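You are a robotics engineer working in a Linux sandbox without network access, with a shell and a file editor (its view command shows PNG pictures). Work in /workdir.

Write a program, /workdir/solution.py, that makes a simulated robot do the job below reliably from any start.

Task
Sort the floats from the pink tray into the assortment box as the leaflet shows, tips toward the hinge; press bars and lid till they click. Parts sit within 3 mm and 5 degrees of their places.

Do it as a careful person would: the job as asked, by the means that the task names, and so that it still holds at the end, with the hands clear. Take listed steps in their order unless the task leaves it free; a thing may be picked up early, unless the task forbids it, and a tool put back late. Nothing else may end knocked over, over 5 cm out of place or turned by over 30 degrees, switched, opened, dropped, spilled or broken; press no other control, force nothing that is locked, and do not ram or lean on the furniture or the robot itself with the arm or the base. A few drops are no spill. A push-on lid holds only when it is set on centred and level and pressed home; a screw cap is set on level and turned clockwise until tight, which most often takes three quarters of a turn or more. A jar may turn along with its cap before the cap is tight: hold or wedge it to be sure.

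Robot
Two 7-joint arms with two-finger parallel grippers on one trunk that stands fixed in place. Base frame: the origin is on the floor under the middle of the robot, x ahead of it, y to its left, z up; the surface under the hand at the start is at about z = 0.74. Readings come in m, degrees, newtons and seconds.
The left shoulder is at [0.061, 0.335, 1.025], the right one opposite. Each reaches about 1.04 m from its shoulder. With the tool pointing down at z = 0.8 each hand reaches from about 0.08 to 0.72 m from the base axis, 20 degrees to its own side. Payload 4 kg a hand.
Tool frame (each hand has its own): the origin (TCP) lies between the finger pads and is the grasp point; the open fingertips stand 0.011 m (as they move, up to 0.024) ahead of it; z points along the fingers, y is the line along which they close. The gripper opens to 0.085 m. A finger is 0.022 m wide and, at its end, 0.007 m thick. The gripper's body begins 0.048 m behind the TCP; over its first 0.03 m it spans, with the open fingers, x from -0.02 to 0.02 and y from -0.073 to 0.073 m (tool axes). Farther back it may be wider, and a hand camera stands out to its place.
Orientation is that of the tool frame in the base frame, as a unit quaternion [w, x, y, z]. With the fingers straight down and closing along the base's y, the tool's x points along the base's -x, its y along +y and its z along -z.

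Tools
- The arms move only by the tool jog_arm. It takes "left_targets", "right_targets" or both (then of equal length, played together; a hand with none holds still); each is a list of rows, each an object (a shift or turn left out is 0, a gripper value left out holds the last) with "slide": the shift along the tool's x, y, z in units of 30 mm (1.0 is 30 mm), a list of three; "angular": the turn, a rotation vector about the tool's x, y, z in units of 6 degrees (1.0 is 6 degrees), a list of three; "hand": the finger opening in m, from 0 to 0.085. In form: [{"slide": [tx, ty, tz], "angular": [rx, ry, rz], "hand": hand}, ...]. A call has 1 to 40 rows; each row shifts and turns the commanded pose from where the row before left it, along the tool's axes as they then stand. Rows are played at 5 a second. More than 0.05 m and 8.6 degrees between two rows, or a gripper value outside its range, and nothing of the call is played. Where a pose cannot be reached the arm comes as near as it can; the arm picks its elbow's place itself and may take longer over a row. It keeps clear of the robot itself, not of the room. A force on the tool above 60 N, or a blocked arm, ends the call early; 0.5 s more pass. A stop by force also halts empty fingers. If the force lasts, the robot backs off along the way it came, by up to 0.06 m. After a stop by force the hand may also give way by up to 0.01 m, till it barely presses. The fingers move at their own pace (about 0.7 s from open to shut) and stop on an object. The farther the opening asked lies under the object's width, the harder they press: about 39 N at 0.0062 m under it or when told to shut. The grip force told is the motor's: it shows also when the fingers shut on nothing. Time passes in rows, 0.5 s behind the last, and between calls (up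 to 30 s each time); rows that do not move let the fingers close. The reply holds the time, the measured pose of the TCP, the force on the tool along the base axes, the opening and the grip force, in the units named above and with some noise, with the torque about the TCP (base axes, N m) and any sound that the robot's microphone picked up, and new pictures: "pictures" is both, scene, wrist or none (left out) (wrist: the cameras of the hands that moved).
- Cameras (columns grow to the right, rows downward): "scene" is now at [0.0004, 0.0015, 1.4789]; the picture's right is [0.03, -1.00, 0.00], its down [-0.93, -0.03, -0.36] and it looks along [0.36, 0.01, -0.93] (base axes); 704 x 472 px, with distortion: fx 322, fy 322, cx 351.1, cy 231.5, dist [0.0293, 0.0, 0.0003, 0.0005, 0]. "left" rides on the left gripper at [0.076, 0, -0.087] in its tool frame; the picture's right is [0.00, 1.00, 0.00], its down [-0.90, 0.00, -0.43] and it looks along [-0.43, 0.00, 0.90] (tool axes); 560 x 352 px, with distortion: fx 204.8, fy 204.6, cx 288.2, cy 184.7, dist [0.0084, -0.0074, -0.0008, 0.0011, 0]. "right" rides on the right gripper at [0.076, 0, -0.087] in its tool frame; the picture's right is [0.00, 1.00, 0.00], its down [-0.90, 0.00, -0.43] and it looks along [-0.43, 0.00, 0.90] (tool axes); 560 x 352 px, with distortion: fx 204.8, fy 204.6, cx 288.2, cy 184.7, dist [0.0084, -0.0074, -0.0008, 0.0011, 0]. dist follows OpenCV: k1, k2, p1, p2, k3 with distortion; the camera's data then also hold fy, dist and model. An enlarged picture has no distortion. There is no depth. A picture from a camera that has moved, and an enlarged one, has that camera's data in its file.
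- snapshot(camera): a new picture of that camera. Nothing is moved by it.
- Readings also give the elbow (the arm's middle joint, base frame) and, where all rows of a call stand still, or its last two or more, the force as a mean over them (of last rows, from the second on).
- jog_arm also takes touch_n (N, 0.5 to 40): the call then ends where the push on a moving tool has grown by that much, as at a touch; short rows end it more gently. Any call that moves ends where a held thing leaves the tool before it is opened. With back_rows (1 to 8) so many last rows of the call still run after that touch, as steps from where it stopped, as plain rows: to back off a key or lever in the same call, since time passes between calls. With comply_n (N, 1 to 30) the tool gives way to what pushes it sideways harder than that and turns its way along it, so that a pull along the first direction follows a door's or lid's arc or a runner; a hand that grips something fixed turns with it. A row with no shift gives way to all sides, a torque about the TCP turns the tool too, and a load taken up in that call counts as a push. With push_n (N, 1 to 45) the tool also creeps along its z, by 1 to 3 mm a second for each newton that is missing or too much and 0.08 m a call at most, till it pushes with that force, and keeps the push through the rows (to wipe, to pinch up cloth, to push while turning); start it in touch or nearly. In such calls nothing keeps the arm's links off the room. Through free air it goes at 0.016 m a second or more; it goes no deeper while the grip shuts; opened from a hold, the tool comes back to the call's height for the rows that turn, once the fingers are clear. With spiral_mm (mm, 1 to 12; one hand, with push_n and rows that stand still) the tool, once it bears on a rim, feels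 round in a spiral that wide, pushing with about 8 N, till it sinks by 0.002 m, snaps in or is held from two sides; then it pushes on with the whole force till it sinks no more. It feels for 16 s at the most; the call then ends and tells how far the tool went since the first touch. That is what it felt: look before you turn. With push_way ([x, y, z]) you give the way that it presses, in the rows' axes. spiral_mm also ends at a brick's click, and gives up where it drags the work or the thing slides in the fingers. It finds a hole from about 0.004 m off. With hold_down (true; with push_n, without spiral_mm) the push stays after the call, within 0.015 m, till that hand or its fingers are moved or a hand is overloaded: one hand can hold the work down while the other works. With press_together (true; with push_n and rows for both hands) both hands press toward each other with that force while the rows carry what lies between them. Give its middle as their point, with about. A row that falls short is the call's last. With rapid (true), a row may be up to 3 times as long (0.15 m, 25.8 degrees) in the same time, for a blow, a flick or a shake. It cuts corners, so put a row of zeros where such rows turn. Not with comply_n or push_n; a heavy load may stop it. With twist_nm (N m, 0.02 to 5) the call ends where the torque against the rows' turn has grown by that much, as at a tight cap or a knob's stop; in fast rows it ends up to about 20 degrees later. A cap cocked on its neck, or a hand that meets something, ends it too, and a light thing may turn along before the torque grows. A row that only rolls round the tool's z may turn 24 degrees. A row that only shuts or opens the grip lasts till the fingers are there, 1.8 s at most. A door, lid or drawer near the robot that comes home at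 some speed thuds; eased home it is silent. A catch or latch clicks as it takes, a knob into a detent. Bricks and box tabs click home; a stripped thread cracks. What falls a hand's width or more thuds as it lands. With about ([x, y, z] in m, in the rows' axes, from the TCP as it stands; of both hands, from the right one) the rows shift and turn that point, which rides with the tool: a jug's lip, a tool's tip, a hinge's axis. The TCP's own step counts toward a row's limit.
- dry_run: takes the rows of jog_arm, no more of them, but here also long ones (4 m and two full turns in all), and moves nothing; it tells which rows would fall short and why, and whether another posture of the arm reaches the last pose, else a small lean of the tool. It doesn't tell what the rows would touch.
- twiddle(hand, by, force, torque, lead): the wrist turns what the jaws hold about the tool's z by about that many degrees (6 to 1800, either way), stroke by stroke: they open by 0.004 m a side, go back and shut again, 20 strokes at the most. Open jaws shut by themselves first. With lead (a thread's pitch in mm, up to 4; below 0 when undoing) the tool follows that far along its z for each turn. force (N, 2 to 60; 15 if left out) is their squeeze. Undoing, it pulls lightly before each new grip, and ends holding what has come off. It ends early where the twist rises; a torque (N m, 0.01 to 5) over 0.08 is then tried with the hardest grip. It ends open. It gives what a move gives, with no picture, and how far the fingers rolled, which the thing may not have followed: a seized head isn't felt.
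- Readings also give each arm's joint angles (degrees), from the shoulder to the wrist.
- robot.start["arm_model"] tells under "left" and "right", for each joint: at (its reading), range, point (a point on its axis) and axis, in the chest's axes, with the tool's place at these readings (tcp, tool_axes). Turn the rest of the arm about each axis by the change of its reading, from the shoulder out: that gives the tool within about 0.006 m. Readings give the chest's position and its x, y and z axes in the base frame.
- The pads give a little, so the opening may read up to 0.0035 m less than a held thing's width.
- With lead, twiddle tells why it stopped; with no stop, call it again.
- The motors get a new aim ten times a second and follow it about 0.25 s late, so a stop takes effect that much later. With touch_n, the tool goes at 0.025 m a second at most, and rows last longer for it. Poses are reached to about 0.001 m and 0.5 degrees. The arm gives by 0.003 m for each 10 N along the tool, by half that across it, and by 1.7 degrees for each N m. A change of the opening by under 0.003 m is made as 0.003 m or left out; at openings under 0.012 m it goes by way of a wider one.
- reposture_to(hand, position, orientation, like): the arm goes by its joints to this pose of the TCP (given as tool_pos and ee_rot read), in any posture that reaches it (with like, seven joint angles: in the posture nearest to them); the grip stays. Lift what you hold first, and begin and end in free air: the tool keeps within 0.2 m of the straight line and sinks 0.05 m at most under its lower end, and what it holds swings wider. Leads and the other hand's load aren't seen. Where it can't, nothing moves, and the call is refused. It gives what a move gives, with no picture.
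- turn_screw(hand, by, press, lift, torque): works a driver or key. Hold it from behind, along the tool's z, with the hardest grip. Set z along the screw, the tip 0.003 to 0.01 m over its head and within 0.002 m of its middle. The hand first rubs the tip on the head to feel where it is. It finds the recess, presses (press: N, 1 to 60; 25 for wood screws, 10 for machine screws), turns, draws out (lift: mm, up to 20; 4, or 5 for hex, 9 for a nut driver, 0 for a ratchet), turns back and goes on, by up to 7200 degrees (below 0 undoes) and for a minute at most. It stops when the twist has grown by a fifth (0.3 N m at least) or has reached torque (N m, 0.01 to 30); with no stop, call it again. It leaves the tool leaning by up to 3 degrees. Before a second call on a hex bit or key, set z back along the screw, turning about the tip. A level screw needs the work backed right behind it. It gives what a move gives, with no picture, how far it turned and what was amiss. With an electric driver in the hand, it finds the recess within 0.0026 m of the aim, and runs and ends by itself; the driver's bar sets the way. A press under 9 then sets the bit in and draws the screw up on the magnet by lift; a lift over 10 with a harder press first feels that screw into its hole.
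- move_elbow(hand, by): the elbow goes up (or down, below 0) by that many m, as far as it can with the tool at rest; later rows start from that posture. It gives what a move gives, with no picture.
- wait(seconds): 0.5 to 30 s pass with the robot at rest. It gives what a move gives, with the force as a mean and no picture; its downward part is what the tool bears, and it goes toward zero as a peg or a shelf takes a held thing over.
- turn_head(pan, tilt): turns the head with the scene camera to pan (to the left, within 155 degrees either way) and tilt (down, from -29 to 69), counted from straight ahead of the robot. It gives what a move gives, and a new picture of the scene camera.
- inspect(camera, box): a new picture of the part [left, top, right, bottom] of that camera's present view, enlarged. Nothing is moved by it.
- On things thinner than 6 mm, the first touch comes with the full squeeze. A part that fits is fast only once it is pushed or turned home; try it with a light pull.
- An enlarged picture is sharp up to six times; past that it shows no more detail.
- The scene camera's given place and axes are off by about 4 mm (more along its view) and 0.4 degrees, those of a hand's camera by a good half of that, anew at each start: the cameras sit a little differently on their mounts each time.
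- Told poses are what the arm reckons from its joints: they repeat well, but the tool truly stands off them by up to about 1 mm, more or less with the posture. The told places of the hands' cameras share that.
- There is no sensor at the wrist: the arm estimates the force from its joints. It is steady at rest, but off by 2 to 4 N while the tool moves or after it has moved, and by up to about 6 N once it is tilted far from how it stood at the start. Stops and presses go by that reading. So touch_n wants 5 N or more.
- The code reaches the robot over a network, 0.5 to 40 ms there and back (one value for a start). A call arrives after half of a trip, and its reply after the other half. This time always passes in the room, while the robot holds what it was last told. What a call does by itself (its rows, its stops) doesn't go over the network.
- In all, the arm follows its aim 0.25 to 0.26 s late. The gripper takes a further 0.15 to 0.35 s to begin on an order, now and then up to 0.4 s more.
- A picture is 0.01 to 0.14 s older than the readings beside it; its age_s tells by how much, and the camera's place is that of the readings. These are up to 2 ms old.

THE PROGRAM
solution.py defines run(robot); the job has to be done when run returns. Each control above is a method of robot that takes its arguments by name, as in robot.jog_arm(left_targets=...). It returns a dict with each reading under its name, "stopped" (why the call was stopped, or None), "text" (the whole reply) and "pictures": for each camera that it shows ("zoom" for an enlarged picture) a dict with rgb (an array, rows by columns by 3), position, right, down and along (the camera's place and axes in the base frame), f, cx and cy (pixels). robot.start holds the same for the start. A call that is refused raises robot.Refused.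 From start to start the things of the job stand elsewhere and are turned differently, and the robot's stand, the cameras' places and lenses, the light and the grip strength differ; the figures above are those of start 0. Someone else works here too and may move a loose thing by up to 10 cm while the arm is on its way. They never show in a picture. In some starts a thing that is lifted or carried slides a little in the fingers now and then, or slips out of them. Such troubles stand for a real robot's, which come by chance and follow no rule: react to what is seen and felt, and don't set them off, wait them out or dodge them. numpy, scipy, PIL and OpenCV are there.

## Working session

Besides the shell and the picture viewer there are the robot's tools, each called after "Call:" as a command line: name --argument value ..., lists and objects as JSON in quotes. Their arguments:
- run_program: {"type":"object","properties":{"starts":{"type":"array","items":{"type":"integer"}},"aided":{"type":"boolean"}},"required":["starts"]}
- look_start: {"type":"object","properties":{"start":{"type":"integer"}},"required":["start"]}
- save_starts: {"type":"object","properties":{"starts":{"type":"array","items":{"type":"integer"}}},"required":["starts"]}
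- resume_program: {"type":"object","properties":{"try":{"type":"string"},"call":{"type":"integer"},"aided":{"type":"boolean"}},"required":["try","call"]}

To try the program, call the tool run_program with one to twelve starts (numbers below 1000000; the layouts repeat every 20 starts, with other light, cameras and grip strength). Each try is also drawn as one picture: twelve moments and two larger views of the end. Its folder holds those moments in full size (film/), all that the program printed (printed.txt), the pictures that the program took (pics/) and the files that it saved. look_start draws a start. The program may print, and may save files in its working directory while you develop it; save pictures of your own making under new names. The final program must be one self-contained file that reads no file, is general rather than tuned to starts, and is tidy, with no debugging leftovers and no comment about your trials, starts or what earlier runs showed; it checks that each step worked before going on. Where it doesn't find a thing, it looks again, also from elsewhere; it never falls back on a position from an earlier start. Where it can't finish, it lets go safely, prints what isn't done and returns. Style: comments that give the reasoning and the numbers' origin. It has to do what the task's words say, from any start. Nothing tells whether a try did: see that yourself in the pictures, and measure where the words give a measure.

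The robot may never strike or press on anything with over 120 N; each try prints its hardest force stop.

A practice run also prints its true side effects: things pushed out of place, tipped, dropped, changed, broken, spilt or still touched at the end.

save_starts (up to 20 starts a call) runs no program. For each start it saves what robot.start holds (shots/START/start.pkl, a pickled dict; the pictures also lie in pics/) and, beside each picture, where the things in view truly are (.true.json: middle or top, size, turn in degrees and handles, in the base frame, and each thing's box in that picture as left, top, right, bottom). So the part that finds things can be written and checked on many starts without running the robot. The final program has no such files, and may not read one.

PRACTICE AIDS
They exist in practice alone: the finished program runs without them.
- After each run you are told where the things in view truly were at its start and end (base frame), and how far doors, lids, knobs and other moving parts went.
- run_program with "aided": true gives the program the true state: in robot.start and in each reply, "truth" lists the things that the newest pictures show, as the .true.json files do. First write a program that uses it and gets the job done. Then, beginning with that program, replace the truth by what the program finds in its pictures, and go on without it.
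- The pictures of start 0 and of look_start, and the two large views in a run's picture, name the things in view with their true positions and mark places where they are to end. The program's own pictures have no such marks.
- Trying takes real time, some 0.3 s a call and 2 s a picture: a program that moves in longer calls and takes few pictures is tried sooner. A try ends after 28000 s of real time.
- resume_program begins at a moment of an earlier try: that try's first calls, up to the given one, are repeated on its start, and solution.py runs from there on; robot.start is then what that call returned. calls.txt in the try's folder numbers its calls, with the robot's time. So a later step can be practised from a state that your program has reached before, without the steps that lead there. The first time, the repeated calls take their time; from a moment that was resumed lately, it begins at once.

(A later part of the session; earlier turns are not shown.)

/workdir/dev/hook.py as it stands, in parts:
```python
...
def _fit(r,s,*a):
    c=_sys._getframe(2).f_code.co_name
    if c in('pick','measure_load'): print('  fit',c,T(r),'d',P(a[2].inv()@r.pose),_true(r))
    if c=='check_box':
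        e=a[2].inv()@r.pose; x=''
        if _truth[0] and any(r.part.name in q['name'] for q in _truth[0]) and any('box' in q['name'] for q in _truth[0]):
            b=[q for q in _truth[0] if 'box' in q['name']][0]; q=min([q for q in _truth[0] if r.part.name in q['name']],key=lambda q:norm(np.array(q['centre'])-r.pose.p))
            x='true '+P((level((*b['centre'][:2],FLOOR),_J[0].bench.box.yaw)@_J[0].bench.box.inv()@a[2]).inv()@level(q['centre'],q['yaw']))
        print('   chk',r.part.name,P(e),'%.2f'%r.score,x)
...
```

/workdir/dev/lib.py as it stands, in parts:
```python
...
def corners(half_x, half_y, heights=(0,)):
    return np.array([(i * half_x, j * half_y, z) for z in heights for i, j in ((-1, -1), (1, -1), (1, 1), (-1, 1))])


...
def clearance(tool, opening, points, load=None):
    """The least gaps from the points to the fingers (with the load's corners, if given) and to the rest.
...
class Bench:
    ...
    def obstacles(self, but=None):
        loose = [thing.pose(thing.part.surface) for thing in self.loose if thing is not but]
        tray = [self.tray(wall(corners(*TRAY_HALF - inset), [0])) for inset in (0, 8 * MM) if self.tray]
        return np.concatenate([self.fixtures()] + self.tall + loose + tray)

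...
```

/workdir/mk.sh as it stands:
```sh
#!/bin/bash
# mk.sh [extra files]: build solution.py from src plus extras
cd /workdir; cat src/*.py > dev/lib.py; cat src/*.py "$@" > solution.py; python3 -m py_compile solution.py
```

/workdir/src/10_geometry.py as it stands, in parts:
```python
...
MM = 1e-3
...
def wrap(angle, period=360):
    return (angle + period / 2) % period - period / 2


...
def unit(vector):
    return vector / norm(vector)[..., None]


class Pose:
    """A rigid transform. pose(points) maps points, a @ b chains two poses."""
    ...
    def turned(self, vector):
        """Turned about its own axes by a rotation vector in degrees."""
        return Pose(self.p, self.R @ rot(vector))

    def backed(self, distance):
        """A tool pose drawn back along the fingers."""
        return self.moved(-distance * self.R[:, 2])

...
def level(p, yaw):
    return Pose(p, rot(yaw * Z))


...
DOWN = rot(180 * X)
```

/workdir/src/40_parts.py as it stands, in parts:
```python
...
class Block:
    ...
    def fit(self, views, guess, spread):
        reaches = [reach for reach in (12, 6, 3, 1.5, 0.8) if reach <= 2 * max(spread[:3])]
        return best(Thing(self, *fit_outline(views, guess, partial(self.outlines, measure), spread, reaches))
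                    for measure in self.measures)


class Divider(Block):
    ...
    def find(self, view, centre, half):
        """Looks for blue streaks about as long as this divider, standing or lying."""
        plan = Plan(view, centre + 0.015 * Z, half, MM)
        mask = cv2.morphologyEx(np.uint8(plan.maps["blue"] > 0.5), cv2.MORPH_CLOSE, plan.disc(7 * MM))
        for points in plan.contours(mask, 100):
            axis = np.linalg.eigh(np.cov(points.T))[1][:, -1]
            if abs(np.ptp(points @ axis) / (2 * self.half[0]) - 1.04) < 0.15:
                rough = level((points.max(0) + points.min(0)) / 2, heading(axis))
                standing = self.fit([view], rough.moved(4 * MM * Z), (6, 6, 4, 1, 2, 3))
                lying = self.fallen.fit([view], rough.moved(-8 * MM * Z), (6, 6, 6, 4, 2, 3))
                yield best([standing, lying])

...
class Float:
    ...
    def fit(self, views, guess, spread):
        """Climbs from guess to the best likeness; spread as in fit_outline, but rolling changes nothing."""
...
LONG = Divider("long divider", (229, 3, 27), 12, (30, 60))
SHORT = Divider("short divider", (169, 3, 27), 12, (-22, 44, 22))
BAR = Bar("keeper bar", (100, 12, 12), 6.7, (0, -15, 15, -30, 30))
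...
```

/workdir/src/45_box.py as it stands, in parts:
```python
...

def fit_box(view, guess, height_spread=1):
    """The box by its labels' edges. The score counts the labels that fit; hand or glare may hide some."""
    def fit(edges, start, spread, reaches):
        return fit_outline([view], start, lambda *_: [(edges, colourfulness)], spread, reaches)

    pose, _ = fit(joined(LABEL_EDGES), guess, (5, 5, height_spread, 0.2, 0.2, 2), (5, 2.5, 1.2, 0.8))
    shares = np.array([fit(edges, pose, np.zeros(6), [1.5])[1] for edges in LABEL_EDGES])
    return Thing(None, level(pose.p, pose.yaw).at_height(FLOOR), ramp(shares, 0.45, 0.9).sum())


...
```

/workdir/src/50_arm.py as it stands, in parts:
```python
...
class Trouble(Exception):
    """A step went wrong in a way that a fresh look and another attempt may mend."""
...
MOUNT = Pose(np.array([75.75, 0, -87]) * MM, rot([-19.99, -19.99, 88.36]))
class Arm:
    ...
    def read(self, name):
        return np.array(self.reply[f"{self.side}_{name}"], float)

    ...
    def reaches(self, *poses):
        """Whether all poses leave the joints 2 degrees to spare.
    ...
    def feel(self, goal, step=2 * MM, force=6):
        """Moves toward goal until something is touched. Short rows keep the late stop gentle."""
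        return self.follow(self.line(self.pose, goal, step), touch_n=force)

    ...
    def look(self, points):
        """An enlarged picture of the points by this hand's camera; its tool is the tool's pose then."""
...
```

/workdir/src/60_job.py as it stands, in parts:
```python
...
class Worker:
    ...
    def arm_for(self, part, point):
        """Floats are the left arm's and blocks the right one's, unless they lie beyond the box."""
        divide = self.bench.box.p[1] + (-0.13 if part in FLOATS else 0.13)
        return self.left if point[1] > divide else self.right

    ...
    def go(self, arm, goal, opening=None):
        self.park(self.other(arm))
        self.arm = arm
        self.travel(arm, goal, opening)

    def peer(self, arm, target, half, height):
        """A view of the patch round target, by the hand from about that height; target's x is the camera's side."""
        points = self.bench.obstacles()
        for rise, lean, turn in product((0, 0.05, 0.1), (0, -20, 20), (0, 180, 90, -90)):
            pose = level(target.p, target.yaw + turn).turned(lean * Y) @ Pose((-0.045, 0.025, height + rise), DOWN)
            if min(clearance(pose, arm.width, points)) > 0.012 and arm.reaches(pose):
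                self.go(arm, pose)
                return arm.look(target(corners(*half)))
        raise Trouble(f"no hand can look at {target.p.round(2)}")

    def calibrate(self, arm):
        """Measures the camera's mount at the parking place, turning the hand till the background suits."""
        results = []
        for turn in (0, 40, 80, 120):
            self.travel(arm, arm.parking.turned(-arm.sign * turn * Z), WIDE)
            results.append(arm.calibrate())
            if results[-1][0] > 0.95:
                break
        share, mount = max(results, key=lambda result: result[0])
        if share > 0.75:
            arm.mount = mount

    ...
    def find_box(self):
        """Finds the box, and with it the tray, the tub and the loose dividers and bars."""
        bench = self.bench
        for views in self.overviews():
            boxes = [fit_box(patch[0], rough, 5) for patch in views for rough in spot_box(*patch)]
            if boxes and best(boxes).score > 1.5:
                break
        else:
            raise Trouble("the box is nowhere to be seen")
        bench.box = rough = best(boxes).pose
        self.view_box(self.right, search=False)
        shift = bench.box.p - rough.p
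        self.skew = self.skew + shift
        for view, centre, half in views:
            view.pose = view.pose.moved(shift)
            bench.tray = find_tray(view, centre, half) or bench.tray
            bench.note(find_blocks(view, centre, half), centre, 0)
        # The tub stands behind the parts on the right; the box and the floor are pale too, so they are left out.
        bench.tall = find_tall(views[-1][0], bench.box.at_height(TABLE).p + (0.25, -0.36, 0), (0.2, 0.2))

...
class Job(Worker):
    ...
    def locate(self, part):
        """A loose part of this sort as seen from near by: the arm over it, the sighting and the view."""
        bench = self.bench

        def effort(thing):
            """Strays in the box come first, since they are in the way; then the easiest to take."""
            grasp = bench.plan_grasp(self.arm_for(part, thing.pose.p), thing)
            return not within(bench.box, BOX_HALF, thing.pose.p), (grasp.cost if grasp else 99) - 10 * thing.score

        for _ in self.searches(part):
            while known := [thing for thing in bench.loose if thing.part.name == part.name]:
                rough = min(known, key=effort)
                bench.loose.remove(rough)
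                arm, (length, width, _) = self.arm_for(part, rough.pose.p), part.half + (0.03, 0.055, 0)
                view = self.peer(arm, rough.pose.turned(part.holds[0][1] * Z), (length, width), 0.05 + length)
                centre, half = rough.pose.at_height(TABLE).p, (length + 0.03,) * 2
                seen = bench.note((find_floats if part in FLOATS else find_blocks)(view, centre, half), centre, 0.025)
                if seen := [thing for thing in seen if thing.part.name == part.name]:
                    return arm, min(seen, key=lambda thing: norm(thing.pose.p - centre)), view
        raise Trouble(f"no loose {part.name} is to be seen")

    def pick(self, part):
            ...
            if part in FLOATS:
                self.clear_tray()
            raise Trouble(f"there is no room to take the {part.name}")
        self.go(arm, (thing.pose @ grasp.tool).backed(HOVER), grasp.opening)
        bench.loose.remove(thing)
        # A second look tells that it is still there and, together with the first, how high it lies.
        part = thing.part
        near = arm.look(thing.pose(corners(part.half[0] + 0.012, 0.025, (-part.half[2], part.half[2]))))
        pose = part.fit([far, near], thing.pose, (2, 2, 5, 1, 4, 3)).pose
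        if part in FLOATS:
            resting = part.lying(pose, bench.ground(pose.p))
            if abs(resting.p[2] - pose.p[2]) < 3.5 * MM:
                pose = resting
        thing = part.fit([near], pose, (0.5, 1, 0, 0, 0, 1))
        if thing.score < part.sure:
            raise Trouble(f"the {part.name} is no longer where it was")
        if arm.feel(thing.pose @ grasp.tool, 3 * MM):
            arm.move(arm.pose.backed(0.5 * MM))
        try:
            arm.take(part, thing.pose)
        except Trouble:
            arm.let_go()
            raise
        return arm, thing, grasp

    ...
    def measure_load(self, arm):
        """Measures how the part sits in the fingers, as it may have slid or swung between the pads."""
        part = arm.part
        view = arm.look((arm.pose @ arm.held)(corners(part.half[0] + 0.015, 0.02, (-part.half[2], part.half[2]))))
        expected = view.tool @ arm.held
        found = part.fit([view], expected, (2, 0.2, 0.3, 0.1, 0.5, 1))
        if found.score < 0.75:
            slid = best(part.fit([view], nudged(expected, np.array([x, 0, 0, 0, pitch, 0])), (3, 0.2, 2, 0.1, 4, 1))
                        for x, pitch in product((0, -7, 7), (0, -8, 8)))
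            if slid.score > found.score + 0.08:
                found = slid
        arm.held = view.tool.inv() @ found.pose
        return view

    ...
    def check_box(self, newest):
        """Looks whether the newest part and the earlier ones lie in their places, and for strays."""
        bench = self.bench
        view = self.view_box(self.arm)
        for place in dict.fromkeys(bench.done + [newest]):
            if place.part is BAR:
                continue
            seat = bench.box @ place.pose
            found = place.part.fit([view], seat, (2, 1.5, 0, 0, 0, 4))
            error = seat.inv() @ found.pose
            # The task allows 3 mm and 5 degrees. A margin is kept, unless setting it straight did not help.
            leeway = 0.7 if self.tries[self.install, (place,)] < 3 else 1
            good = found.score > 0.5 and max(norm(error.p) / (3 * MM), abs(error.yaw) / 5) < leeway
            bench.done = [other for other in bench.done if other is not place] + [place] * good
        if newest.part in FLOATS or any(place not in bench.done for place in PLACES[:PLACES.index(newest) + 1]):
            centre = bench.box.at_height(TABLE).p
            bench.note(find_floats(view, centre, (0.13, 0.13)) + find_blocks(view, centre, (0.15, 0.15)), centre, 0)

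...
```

View /workdir/pics/a.png

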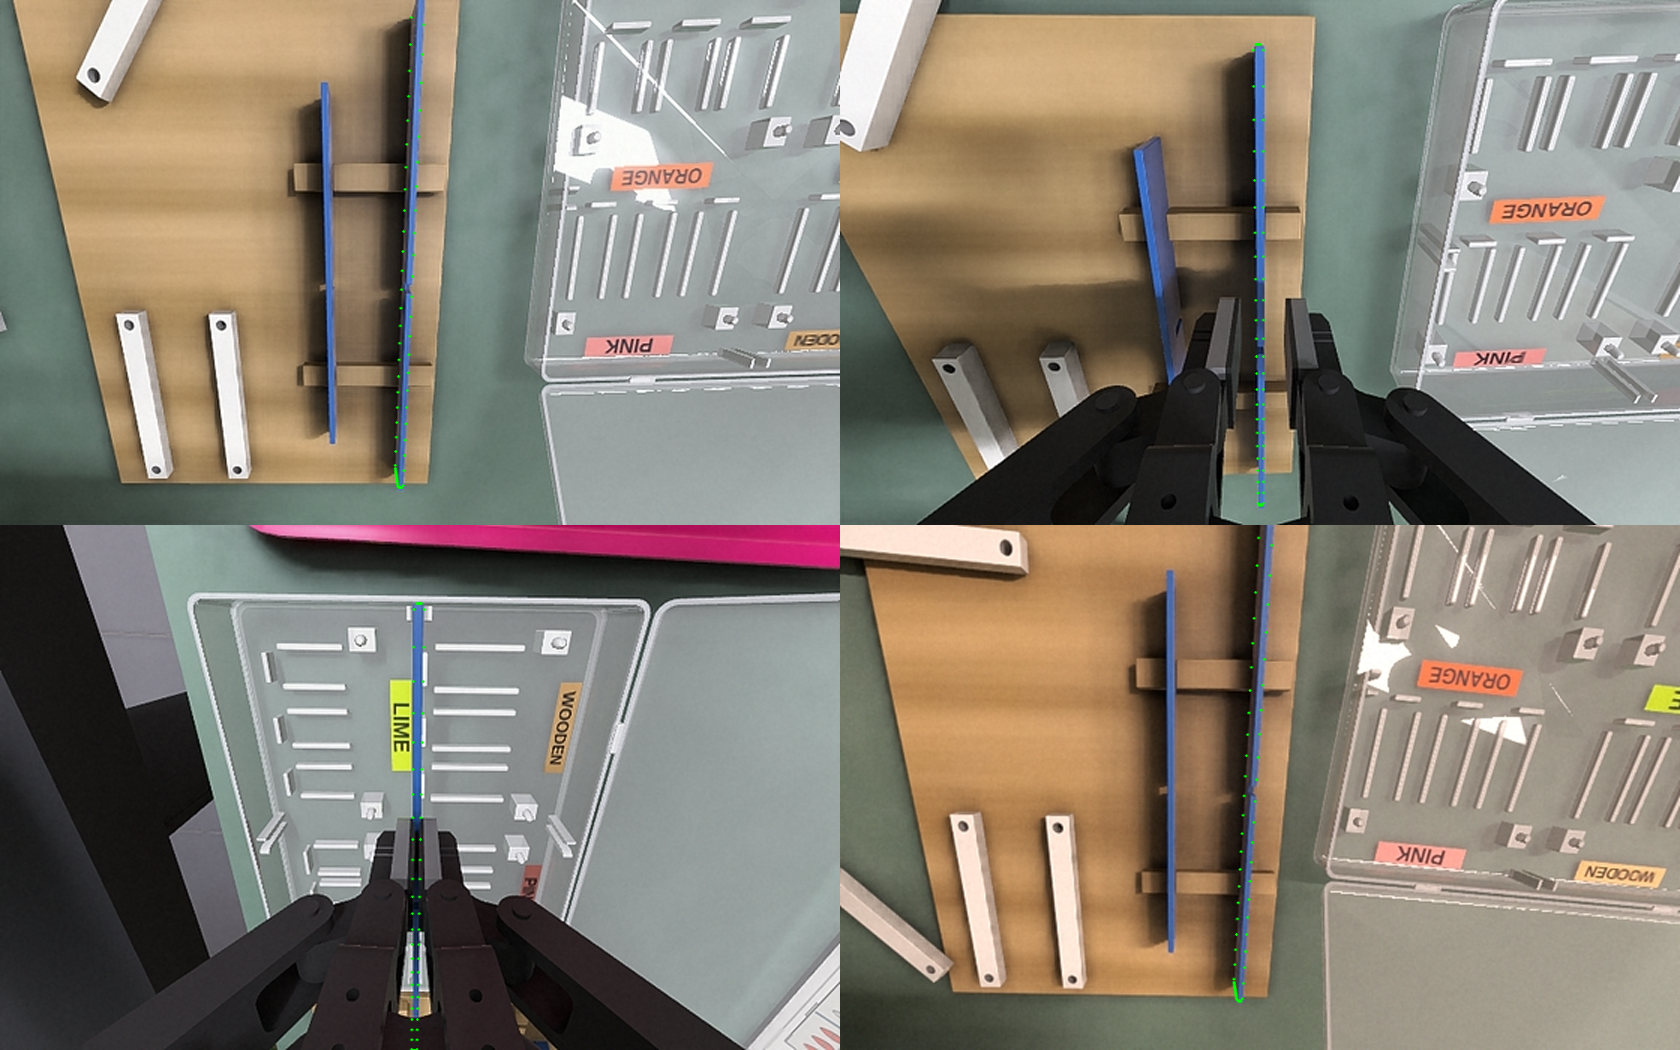

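```bash
cd /workdir; cat > ed.py <<'E'
def sub(p,*pairs):
    p='/workdir/'+p; s=open(p).read()
    for a,b in zip(pairs[::2],pairs[1::2]):
        assert s.count(a)==1,(s.count(a),a)
        s=s.replace(a,b)
    open(p,'w').write(s)
def cut(p,a,b,new):
    p='/workdir/'+p; s=open(p).read(); assert s.count(a)==1,(s.count(a),a); i=s.index(a); j=s.index(b,i+1) if b else len(s)
    open(p,'w').write(s[:i]+new+s[j:])
E
python3 - <<'E'
from ed import *
sub('src/10_geometry.py','''    def backed(self''','''    def unrolled(self):
        """Turned about its x until its y is level."""
        across = unit(np.cross(Z, self.R[:, 0]))
        return Pose(self.p, np.c_[self.R[:, 0], across, np.cross(self.R[:, 0], across)])

    def backed(self''')
sub('src/45_box.py',"def fit_box(view, guess, height_spread=1):","def fit_box(view, guess):","(5, 5, height_spread, 0.2","(5, 5, 0.7, 0.2")
sub('src/40_parts.py',"(6, 6, 4, 1, 2, 3)","(6, 6, 3, 0.1, 0.7, 3)","(-22, 44, 22)","(22, 44)")
cut('src/60_job.py',"    def peer(","    def calibrate",'''    def peer(self, arm, target, half, height):
        """A view of the patch round target, by the hand from about that height; target's x is the camera's side."""
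        points = self.bench.obstacles()
        for rise, lean, turn in product((0, 0.05, 0.1), (0, -20, 20), (0, 180, 90, -90)):
            # The fingers hide what lies more than 29 degrees behind the camera, so the patch ends there.
            ahead = np.tan(np.radians(29)) * (height + rise - MOUNT.p[2]) - MOUNT.p[0] - half[turn % 180 > 0]
            pose = level(target.p, target.yaw + turn).turned(lean * Y) @ Pose((ahead, 0, height + rise), DOWN)
            if min(clearance(pose, arm.width, points)) > 0.012 and arm.reaches(pose):
                self.go(arm, pose)
                return arm.look(target(corners(*half)))
        raise Trouble(f"no hand can look at {target.p.round(2)}")

''')
sub('src/60_job.py',"fit_box(patch[0], rough, 5)","fit_box(patch[0], rough)",
'''                arm, (length, width, _) = self.arm_for(part, rough.pose.p), part.half + (0.03, 0.055, 0)
                view = self.peer(arm, rough.pose.turned(part.holds[0][1] * Z), (length, width), 0.05 + length)
''','''                arm, length = self.arm_for(part, rough.pose.p), part.half[0] + 0.04
                across = arm.pose.yaw + wrap(rough.pose.yaw + 90 - arm.pose.yaw, 180)
                view = self.peer(arm, level(rough.pose.p, across), (0.045, length), 0.13)
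''',
"pose = part.fit([far, near], thing.pose, (2, 2, 5, 1, 4, 3)).pose","pose = part.fit([far, near], thing.pose, (2, 2, 5, 0.2, 4, 3)).pose",
'''        if arm.feel(thing.pose @ grasp.tool, 3 * MM):''','''        thing = thing._replace(pose=thing.pose.unrolled())
        if arm.feel(thing.pose @ grasp.tool, 3 * MM):''',
"+ [place] * good","+ [place] * bool(good)")
cut('src/60_job.py',"        if found.score < 0.75:","        arm.held = view","")
sub('dev/hook.py',"if c in('pick','measure_load')","if c in('pick','measure_load')")
E
./mk.sh dev/hook.py
```

```text
(no output)
```

Call:
run_program --starts '[0,2]' --aided true

```text
start 0: the program ran to its end; ended at 163 s after 113 calls; force stops 0; side effects: none; picture: runs/014_start0/film.png
truly, at the start (base frame, m): assortment box middle [0.377, 0.094, 0.757], turned -88.0 degrees; big wooden float middle [0.523, 0.282, 0.751], turned -7.0 degrees; big wooden float middle [0.523, 0.393, 0.751], turned 13.0 degrees; big wooden float middle [0.351, 0.282, 0.751], turned -169.0 degrees; big pink float middle [0.523, 0.338, 0.75], turned 170.0 degrees; big pink float middle [0.523, 0.447, 0.75], turned -7.0 degrees; big pink float middle [0.351, 0.338, 0.75], turned 7.0 degrees; big lime float middle [0.438, 0.447, 0.751], turned 177.0 degrees; big lime float middle [0.352, 0.392, 0.751], turned 178.0 degrees; big lime float middle [0.35, 0.448, 0.751], turned -16.0 degrees; big orange float middle [0.435, 0.393, 0.753], turned -3.0 degrees; big orange float middle [0.435, 0.283, 0.753], turned -13.0 degrees; big orange float middle [0.435, 0.337, 0.753], turned 14.0 degrees; long divider middle [0.422, -0.095, 0.761], turned 0.0 degrees; short divider middle [0.422, -0.135, 0.761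], turned 0.0 degrees; keeper bar middle [0.4, -0.334, 0.746], turned -176.0 degrees
truly, at the end (base frame, m): assortment box middle [0.378, 0.094, 0.757], turned -88.0 degrees; big wooden float middle [0.523, 0.282, 0.751], turned -7.0 degrees; big wooden float middle [0.523, 0.393, 0.751], turned 13.0 degrees; big wooden float middle [0.351, 0.282, 0.751], turned -169.0 degrees; big pink float middle [0.523, 0.338, 0.75], turned 170.0 degrees; big pink float middle [0.523, 0.447, 0.75], turned -7.0 degrees; big pink float middle [0.351, 0.338, 0.75], turned 7.0 degrees; big lime float middle [0.438, 0.447, 0.751], turned 177.0 degrees; big lime float middle [0.352, 0.392, 0.751], turned 178.0 degrees; big lime float middle [0.35, 0.448, 0.751], turned -16.0 degrees; big orange float middle [0.435, 0.393, 0.753], turned -3.0 degrees; big orange float middle [0.435, 0.283, 0.753], turned -13.0 degrees; big orange float middle [0.435, 0.337, 0.753], turned 14.0 degrees; long divider middle [0.378, 0.094, 0.757], turned -88.0 degrees; short divider middle [0.42, -0.136, 0.762], turned 0.0 degrees; keeper bar middle [0.4, -0.334, 0.746], turned -176.0 degrees
Trying again: the right arm does not reach [0.4 0.1 0.8].
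Trying again: the right arm does not reach [0.4 0.1 0.8].
Trying again: the right arm does not reach [0.4 0.1 0.8].
Trying again: the right arm does not reach [0.4 0.1 0.8].
Trying again: the right arm does not reach [0.4 0.1 0.8].
Trying again: the right arm does not reach [0.4 0.1 0.8].
Trying again: the right arm does not reach [0.4 0.1 0.8].
Trying again: the right arm does not reach [0.4 0.1 0.8].
Giving up: a step keeps failing.
Not done: short divider, wooden float, wooden float, wooden float, pink float, pink float, pink float, lime float, lime float, lime float, orange float, orange float, orange float, keeper bar, keeper bar, keeper bar, keeper bar, lid

start 2: the program ran to its end; ended at 1237 s after 939 calls; force stops 0; side effects: none; picture: runs/014_start2/film.png
truly, at the start (base frame, m): assortment box middle [0.472, 0.11, 0.757], turned 9.0 degrees; big wooden float middle [0.573, 0.283, 0.751], turned -7.0 degrees; big wooden float middle [0.573, 0.393, 0.751], turned 13.0 degrees; big wooden float middle [0.4, 0.283, 0.751], turned -169.0 degrees; big pink float middle [0.573, 0.338, 0.75], turned 170.0 degrees; big pink float middle [0.573, 0.448, 0.75], turned -7.0 degrees; big pink float middle [0.401, 0.338, 0.75], turned 7.0 degrees; big lime float middle [0.487, 0.448, 0.751], turned 177.0 degrees; big lime float middle [0.402, 0.393, 0.751], turned 178.0 degrees; big lime float middle [0.4, 0.448, 0.751], turned -16.0 degrees; big orange float middle [0.485, 0.393, 0.753], turned -3.0 degrees; big orange float middle [0.485, 0.283, 0.753], turned -13.0 degrees; big orange float middle [0.485, 0.337, 0.753], turned 14.0 degrees; long divider middle [0.472, -0.095, 0.761], turned 0.0 degrees; short divider middle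 [0.472, -0.135, 0.761], turned 0.0 degrees; keeper bar middle [0.418, -0.394, 0.746], turned 83.0 degrees
truly, at the end (base frame, m): assortment box middle [0.471, 0.108, 0.757], turned 9.0 degrees; big wooden float middle [0.438, 0.143, 0.75], turned 100.0 degrees; big wooden float middle [0.377, 0.133, 0.75], turned 100.0 degrees; big wooden float middle [0.408, 0.137, 0.75], turned 100.0 degrees; big pink float middle [0.491, 0.149, 0.749], turned 100.0 degrees; big pink float middle [0.523, 0.155, 0.749], turned 100.0 degrees; big pink float middle [0.554, 0.159, 0.749], turned 100.0 degrees; big lime float middle [0.421, 0.055, 0.75], turned 98.0 degrees; big lime float middle [0.451, 0.06, 0.75], turned 102.0 degrees; big lime float middle [0.39, 0.05, 0.75], turned 102.0 degrees; big orange float middle [0.504, 0.068, 0.751], turned 100.0 degrees; big orange float middle [0.567, 0.079, 0.751], turned 99.0 degrees; big orange float middle [0.536, 0.072, 0.751], turned 99.0 degrees; long divider middle [0.471, 0.109, 0.756], turned 9.0 degrees; short divider middle [0.47, 0.109, 0.756], turned 99.0 degrees; keeper bar middle [0.418, -0.394, 0.746], turned 83.0 degrees
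Trying again: the short divider is not between the fingers.
Trying again: the short divider does not go down into its place.
Trying again: the orange float does not go down into its place.
Trying again: the orange float does not go down into its place.
Trying again: the orange float does not go down into its place.
Trying again: the orange float does not go down into its place.
Trying again: the orange float does not go down into its place.
Trying again: the orange float does not go down into its place.
Trying again: the orange float does not go down into its place.
Giving up: a step keeps failing.
Not done: long divider, orange float, orange float, keeper bar, keeper bar, keeper bar, keeper bar, lid
```

```bash
cd /workdir && wc -l src/*.py dev/hook.py && cat src/50_arm.py src/55_grasp.py
```

```text
   86 src/10_geometry.py
   48 src/20_view.py
  123 src/30_fit.py
   59 src/35_colour.py
  213 src/40_parts.py
   83 src/45_box.py
  182 src/50_arm.py
  113 src/55_grasp.py
  513 src/60_job.py
   73 dev/hook.py
 1493 total


# ---------------------------------------------------------------- arms

class Trouble(Exception):
    """A step went wrong in a way that a fresh look and another attempt may mend."""


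WIDE = 0.085
HOVER = 0.035  # fingertips this far above a part on the table clear the box's rim
# The hand camera's nominal place in the tool frame.
MOUNT = Pose(np.array([75.75, 0, -87]) * MM, rot([-19.99, -19.99, 88.36]))


class Arm:
    """One arm: absolute moves on top of jog_arm's relative rows, reach tests and its camera."""

    def __init__(self, robot, side):
        self.robot, self.side, self.reply = robot, side, robot.start
        model = robot.start["arm_model"][side]
        chest = Pose(robot.start["chest position"], np.array(robot.start["chest axes"]).T)
        self.zero, self.limits = np.array(model["at"]), np.array(model["range"])
        self.pivots, self.axes = chest(model["point"]), np.array(model["axis"]) @ chest.R.T
        self.home = chest @ Pose(model["tcp"], np.array(model["tool_axes"]).T)
        self.lens = View(robot.start["pictures"][side])
        self.mount, self.heard = MOUNT, ""
        # The part in the fingers, its pose in the tool frame, and the tool's pose when it was taken.
        self.part = self.held = self.origin = None
        # Parked out to its side, the arm is clear of the scene camera's view and of the other arm.
        self.sign = 1 if side == "left" else -1
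        self.parking = level((0.33, self.sign * 0.46, 1.08), -self.sign * 120) @ Pose(R=DOWN)

    def read(self, name):
        return np.array(self.reply[f"{self.side}_{name}"], float)

    @property
    def pose(self):
        return Pose(self.read("tool_pos"), Rotation.from_quat(np.roll(self.read("ee_rot"), -1)).as_matrix())

    @property
    def width(self):
        return float(self.read("width"))

    @property
    def clicked(self):
        return "click" in self.heard or "snap" in self.heard

    def forward(self, joints):
        """Tool pose and Jacobian at these joint readings."""
        link, pivots, axes = Pose(), [], []
        for pivot, axis, turn in zip(self.pivots, self.axes, joints - self.zero):
            pivots.append(link(pivot))
            axes.append(link.R @ axis)
            R = rot(axis * turn)
            link = link @ Pose(pivot - R @ pivot, R)
        tool = link @ self.home
        return tool, np.vstack([np.cross(axes, tool.p - np.array(pivots)).T, np.array(axes).T])

    def posture(self, pose):
        """Joint angles that reach pose with the elbow straight up (third joint at 0), or None."""
        wrist = pose(self.home.inv()(self.pivots[5]))
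        joints = np.array([heading(wrist - self.pivots[0]) * self.axes[0, 2], 40, 0, 80, 0, 60, 0.])
        tool, jacobian = self.forward(joints)
        turn = tool.R.T @ pose.R
        joints[6] = heading([turn[0, 0] + turn[1, 1], turn[1, 0] - turn[0, 1]]) * (jacobian[3:, 6] @ tool.R[:, 2])
        for _ in range(30):
            tool, jacobian = self.forward(joints)
            error = np.r_[pose.p - tool.p, np.radians(rotvec(pose.R @ tool.R.T))]
            if np.abs(error).max() < 0.5 * MM:
                return wrap(joints)
            jacobian[:, 2] = 0
            step = np.degrees(np.linalg.solve(jacobian.T @ jacobian + 1e-4 * np.eye(7), jacobian.T @ error))
            joints += step * min(1, 25 / np.abs(step).max())
        return None

    def reaches(self, *poses):
        """Whether all poses leave the joints 2 degrees to spare.

        The last joint is left out: a small swing of the elbow bridges the 10 degrees it lacks of a turn.
        """
        low, high = self.limits[:6].T
        return all(joints is not None and np.all((low + 2 < joints[:6]) & (joints[:6] < high - 2))
                   for joints in map(self.posture, poses))

    def spin_to(self, start, goal):
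        """The turn about the vertical from start to goal that keeps the last joint off its stops."""
        turn = goal.R @ start.R.T
        short = heading([turn[0, 0] + turn[1, 1], turn[1, 0] - turn[0, 1]])
        here, there = self.posture(start), self.posture(goal)
        if there is None:
            return short
        actual = self.read("joint angles")
        here = actual if here is None else here
        now = actual[6] + wrap(here[6] - actual[6])
        swing = (there[0] - here[0]) * self.axes[0, 2]
        sign = -np.sign(self.axes[6] @ self.home.R[:, 2])

        def cost(spin):
            guess = now + sign * (spin - swing)
            return max(abs(guess + wrap(there[6] - guess)), 182) + abs(spin) / 1000

        return min((short, short - 360, short + 360), key=cost)

    @staticmethod
    def line(start, goal, step=0.04, spin=None):
        """Poses on the way from start to goal, at most step and 7.5 degrees apart (a row allows 8.6)."""
        spin = spin or 0
        rest = rotvec(start.R.T @ rot(-spin * Z) @ goal.R)
        count = int(max(norm(goal.p - start.p) / step, (abs(spin) + norm(rest)) / 7.5)) + 1
        return [Pose(start.p + t * (goal.p - start.p), rot(t * spin * Z) @ start.R @ rot(t * rest))
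                for t in np.linspace(0, 1, count + 1)[1:]]

    def jog(self, rows, **options):
        """Plays rows; returns whether a touch ended them. Any other stop, or a lost load, is trouble."""
        self.reply = self.robot.jog_arm(**{f"{self.side}_targets": rows}, **options)
        self.heard += str(self.reply.get("heard") or "")
        if self.part and self.width < self.part.squeeze + 0.7 * MM:
            part, self.part = self.part, None
            raise Trouble(f"the {part.name} is not between the fingers")
        if self.reply["stopped"] and "touch_n" not in options:
            raise Trouble(f"the {self.side} arm was stopped: {self.reply['stopped']}")
        return bool(self.reply["stopped"])

    def follow(self, poses, opening=None, **options):
        """Plays the poses as rows, counted from the measured pose; opening is one value or one for each."""
        for first in range(0, len(poses), 40):
            way = [self.pose] + poses[first:first + 40]
            steps = [a.inv() @ b for a, b in zip(way, way[1:])]
            rows = [{"slide": (s.p / 0.03).tolist(), "angular": (rotvec(s.R) / 6).tolist()} for s in steps]
            if opening is not None:
                for row, value in zip(rows, np.broadcast_to(opening, len(poses))[first:]):
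                    row["hand"] = float(value)
            if self.jog(rows, **options):
                return True
        return False

    def move(self, goal, step=0.04):
        """A straight move. It is repeated if it falls short, as it does when the arm was sprung by a push."""
        for _ in range(3):
            self.follow(self.line(self.pose, goal, step))
            if norm(self.pose.p - goal.p) < 2 * MM:
                return
        raise Trouble(f"the {self.side} arm does not reach {goal.p.round(2)}")

    def feel(self, goal, step=2 * MM, force=6):
        """Moves toward goal until something is touched. Short rows keep the late stop gentle."""
        return self.follow(self.line(self.pose, goal, step), touch_n=force)

    def grip(self, opening):
        self.jog([{"hand": float(opening)}])

    def take(self, part, pose):
        """Shuts the fingers on the part at pose; they draw it to their middle."""
        self.grip(part.squeeze)
        self.part, self.held, self.origin = part, self.pose.inv() @ pose, self.pose
        self.held.p[1], self.heard = 0, ""
        self.jog([{}])

    def let_go(self):
        """Opens just enough to free the load, so that the fingers stay off its neighbours, and draws back."""
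        self.part = None
        self.grip(min(self.width + 4 * MM, WIDE))
        self.move(self.pose.backed(HOVER), 8 * MM)

    def look(self, points):
        """An enlarged picture of the points by this hand's camera; its tool is the tool's pose then."""
        window = self.lens.window(points, self.pose @ self.mount)
        view = View(self.robot.inspect(camera=self.side, box=window)["pictures"]["zoom"])
        # The picture's axes are told more finely than the tool's quaternion.
        view.tool = Pose(self.pose.p, view.pose.R @ MOUNT.R.T)
        view.pose = view.tool @ self.mount
        return view

    def calibrate(self):
        """How well the wide open pads' outline (22 mm wide, 11 mm ahead) fits, and the camera's mount by it."""
        view = self.look(self.pose(corners(0.014, 0.056, (-0.03, 0.014))))
        edges = joined([segment(np.array(a) * MM + y * Y, np.array(b) * MM + y * Y, outward, 0.5 * MM)
                        for y in (-self.width / 2, self.width / 2)
                        for a, b, outward in (((-11, 0, -24), (-11, 0, 8), -X), ((-8, 0, 11), (8, 0, 11), Z))])
        seen, share = fit_outline([view], view.tool, lambda *_: [(edges, darkness)],
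                                  (3, 3, 3, 0.3, 0.3, 0.3), (5, 3, 1.5, 0.7, 0.4))
        return share, seen.inv() @ view.pose


# ---------------------------------------------------------------- the hand's shape, and grasps

def fingertip(opening):
    """How far the fingertips stand ahead of the TCP; they swing back as they open."""
    return np.interp(opening, (0.025, 0.04, 0.06, 0.075, 0.085), (0.024, 0.0224, 0.019, 0.015, 0.011))


def pointing_at(spot, opening=0):
    """The tool pose that has its fingertips on spot, fingers against spot's z."""
    return spot @ Pose(fingertip(opening) * Z, DOWN)


def clearance(tool, opening, points, load=None):
    """The least gaps from the points to the fingers (with the load's corners, if given) and to the rest.

    Each block (x from, to, |y| from, to, z of its front; mm) reaches back without end, so a pose that is
    clear can also be approached along the fingers.
    """
    w, tip = opening / 2 / MM, fingertip(opening) / MM
    fingers = [(-11, 11, w, w + 7.5, tip), (-7.5, 7.5, w, w + 13.5, tip - 7)]
    if load is not None:
        (x0, _, _), (x1, y1, z1) = load.min(0) / MM, load.max(0) / MM
        fingers.append((x0, x1, -y1, y1, z1))
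    body = [(-19, 19, -99, w + 26, tip - 40), (-19, 19, -99, min(w + 45, 73), -35), (-20, 20, -99, 68, -50),
            (-42, 42, -99, 42, -75), (-56, 102, -99, 18, -76), (-45, 82, -99, 48, -132)]
    x, y, z = tool.inv()(points).T / MM
    y = np.abs(y)
    return [min(np.max([x0 - x, x - x1, y0 - y, y - y1, z - z1], 0).min(initial=99)
                for x0, x1, y0, y1, z1 in blocks) * MM for blocks in (fingers, body)]


# tool is the tool's pose in the part's frame. A grasp that isn't firm serves only to move a part into the open.
Grasp = namedtuple("Grasp", "tool opening firm cost")


def grasps(part):
    """Ways to take the part; the upright ones at its best hold, with room beside the pads, cost least."""
    _, side, height = part.half
    for (rank, (along, turn)), roll, pitch, gap in product(enumerate(part.holds), (0, 6, -6, 14, -14, 24, -24),
                                                           (0, 12, -12, 28, -28, 45, -45), (6 * MM, 2.5 * MM)):
        axes = Pose(along * MM * X, rot(part.tilt * Y) @ rot(roll * X) @ rot(pitch * Y) @ rot(turn * Z) @ DOWN)
        # Leaning lowers a corner of a fingertip, which has to stay above what the part lies on.
        dip = np.abs(np.sin(np.radians([roll, pitch]))) @ (side + gap + 7 * MM, 10 * MM)
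        depth = min(part.bite - height, height - 0.5 * MM - dip)
        firm = pitch == 0 and abs(roll) <= 6 if part in FLOATS else roll == 0 and abs(pitch) <= 12
        if depth > 2 * MM - height:
            cost = rank + abs(roll) / 2 + abs(pitch) / 3 + 3 * (gap < 6 * MM) + 15 * (not firm)
            yield Grasp(axes.backed(fingertip(2 * side) - depth), 2 * (side + gap), firm, cost)


# ---------------------------------------------------------------- what is where

class Bench:
    """All that has been seen on the table."""

    def __init__(self):
        self.box = self.tray = None
        self.lid_open = True
        self.tall, self.loose, self.done = [], [], []

    def fixtures(self):
        """Points of the box, its lid and the parts in place."""
        if self.box is None:
            return np.zeros((0, 3))
        placed = [place.pose(place.part.surface) for place in self.done]
        return self.box(np.concatenate([BOX_POINTS] + [LID_POINTS] * self.lid_open + placed))

    def obstacles(self, but=None):
        loose = [thing.pose(thing.part.surface) for thing in self.loose if thing is not but]
        tray = [self.tray(wall(corners(*TRAY_HALF - inset), [0])) for inset in (0, 8 * MM) if self.tray]
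        return np.concatenate([self.fixtures()] + self.tall + loose + tray)

    def ground(self, point):
        """The height of what lies under point."""
        if within(self.box, BOX_HALF, point):
            return FLOOR
        return TRAY_FLOOR if self.tray and within(self.tray, TRAY_HALF, point) else TABLE

    def note(self, things, centre, radius):
        """Takes in fresh sightings, which replace all older ones within radius; returns the loose ones."""
        def same(thing, part, pose):
            return thing.part.name == part.name and norm(thing.pose.p - pose.p) < 0.011

        fresh = [thing for thing in things if thing.score > thing.part.sure
                 and not any(same(thing, place.part, self.box @ place.pose) for place in self.done)]
        self.loose = fresh + [old for old in self.loose if norm((old.pose.p - centre)[:2]) > radius
                              and not any(same(thing, old.part, old.pose) for thing in fresh)]
        return fresh

    def plan_grasp(self, arm, thing):
        """The cheapest grasp within reach, or None. A finger may graze a neighbour, at a cost."""
        points, options = self.obstacles(but=thing), []
        points = points[norm(points - thing.pose.p) < 0.2]
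        for grasp in sorted(grasps(thing.part), key=lambda grasp: grasp.cost):
            if options and min(option.cost for option in options) <= grasp.cost:
                break
            tool = thing.pose @ grasp.tool
            fingers, body = clearance(tool, grasp.opening, points)
            cost = grasp.cost + 8 * max(0, 1 - fingers / MM)
            if body > 4 * MM and all(cost < option.cost for option in options) and arm.reaches(tool, tool.backed(HOVER)):
                options.append(grasp._replace(cost=cost))
        return options[-1] if options else None

    def plan_seat(self, arm, place):
        """The held part's pose in the box: the way round that keeps the hand clear and shows it the labels."""
        def cost(seat):
            tool = self.box @ seat @ arm.held.inv()
            cramped = min(clearance(tool, arm.width + 4 * MM, self.fixtures())) < 0
            return norm((tool @ MOUNT).p - self.box(-0.04 * Y)) + cramped + 2 * (not arm.reaches(tool))

        return min((place.pose.turned(turn * Z) for turn in place.part.turns), key=cost)
```

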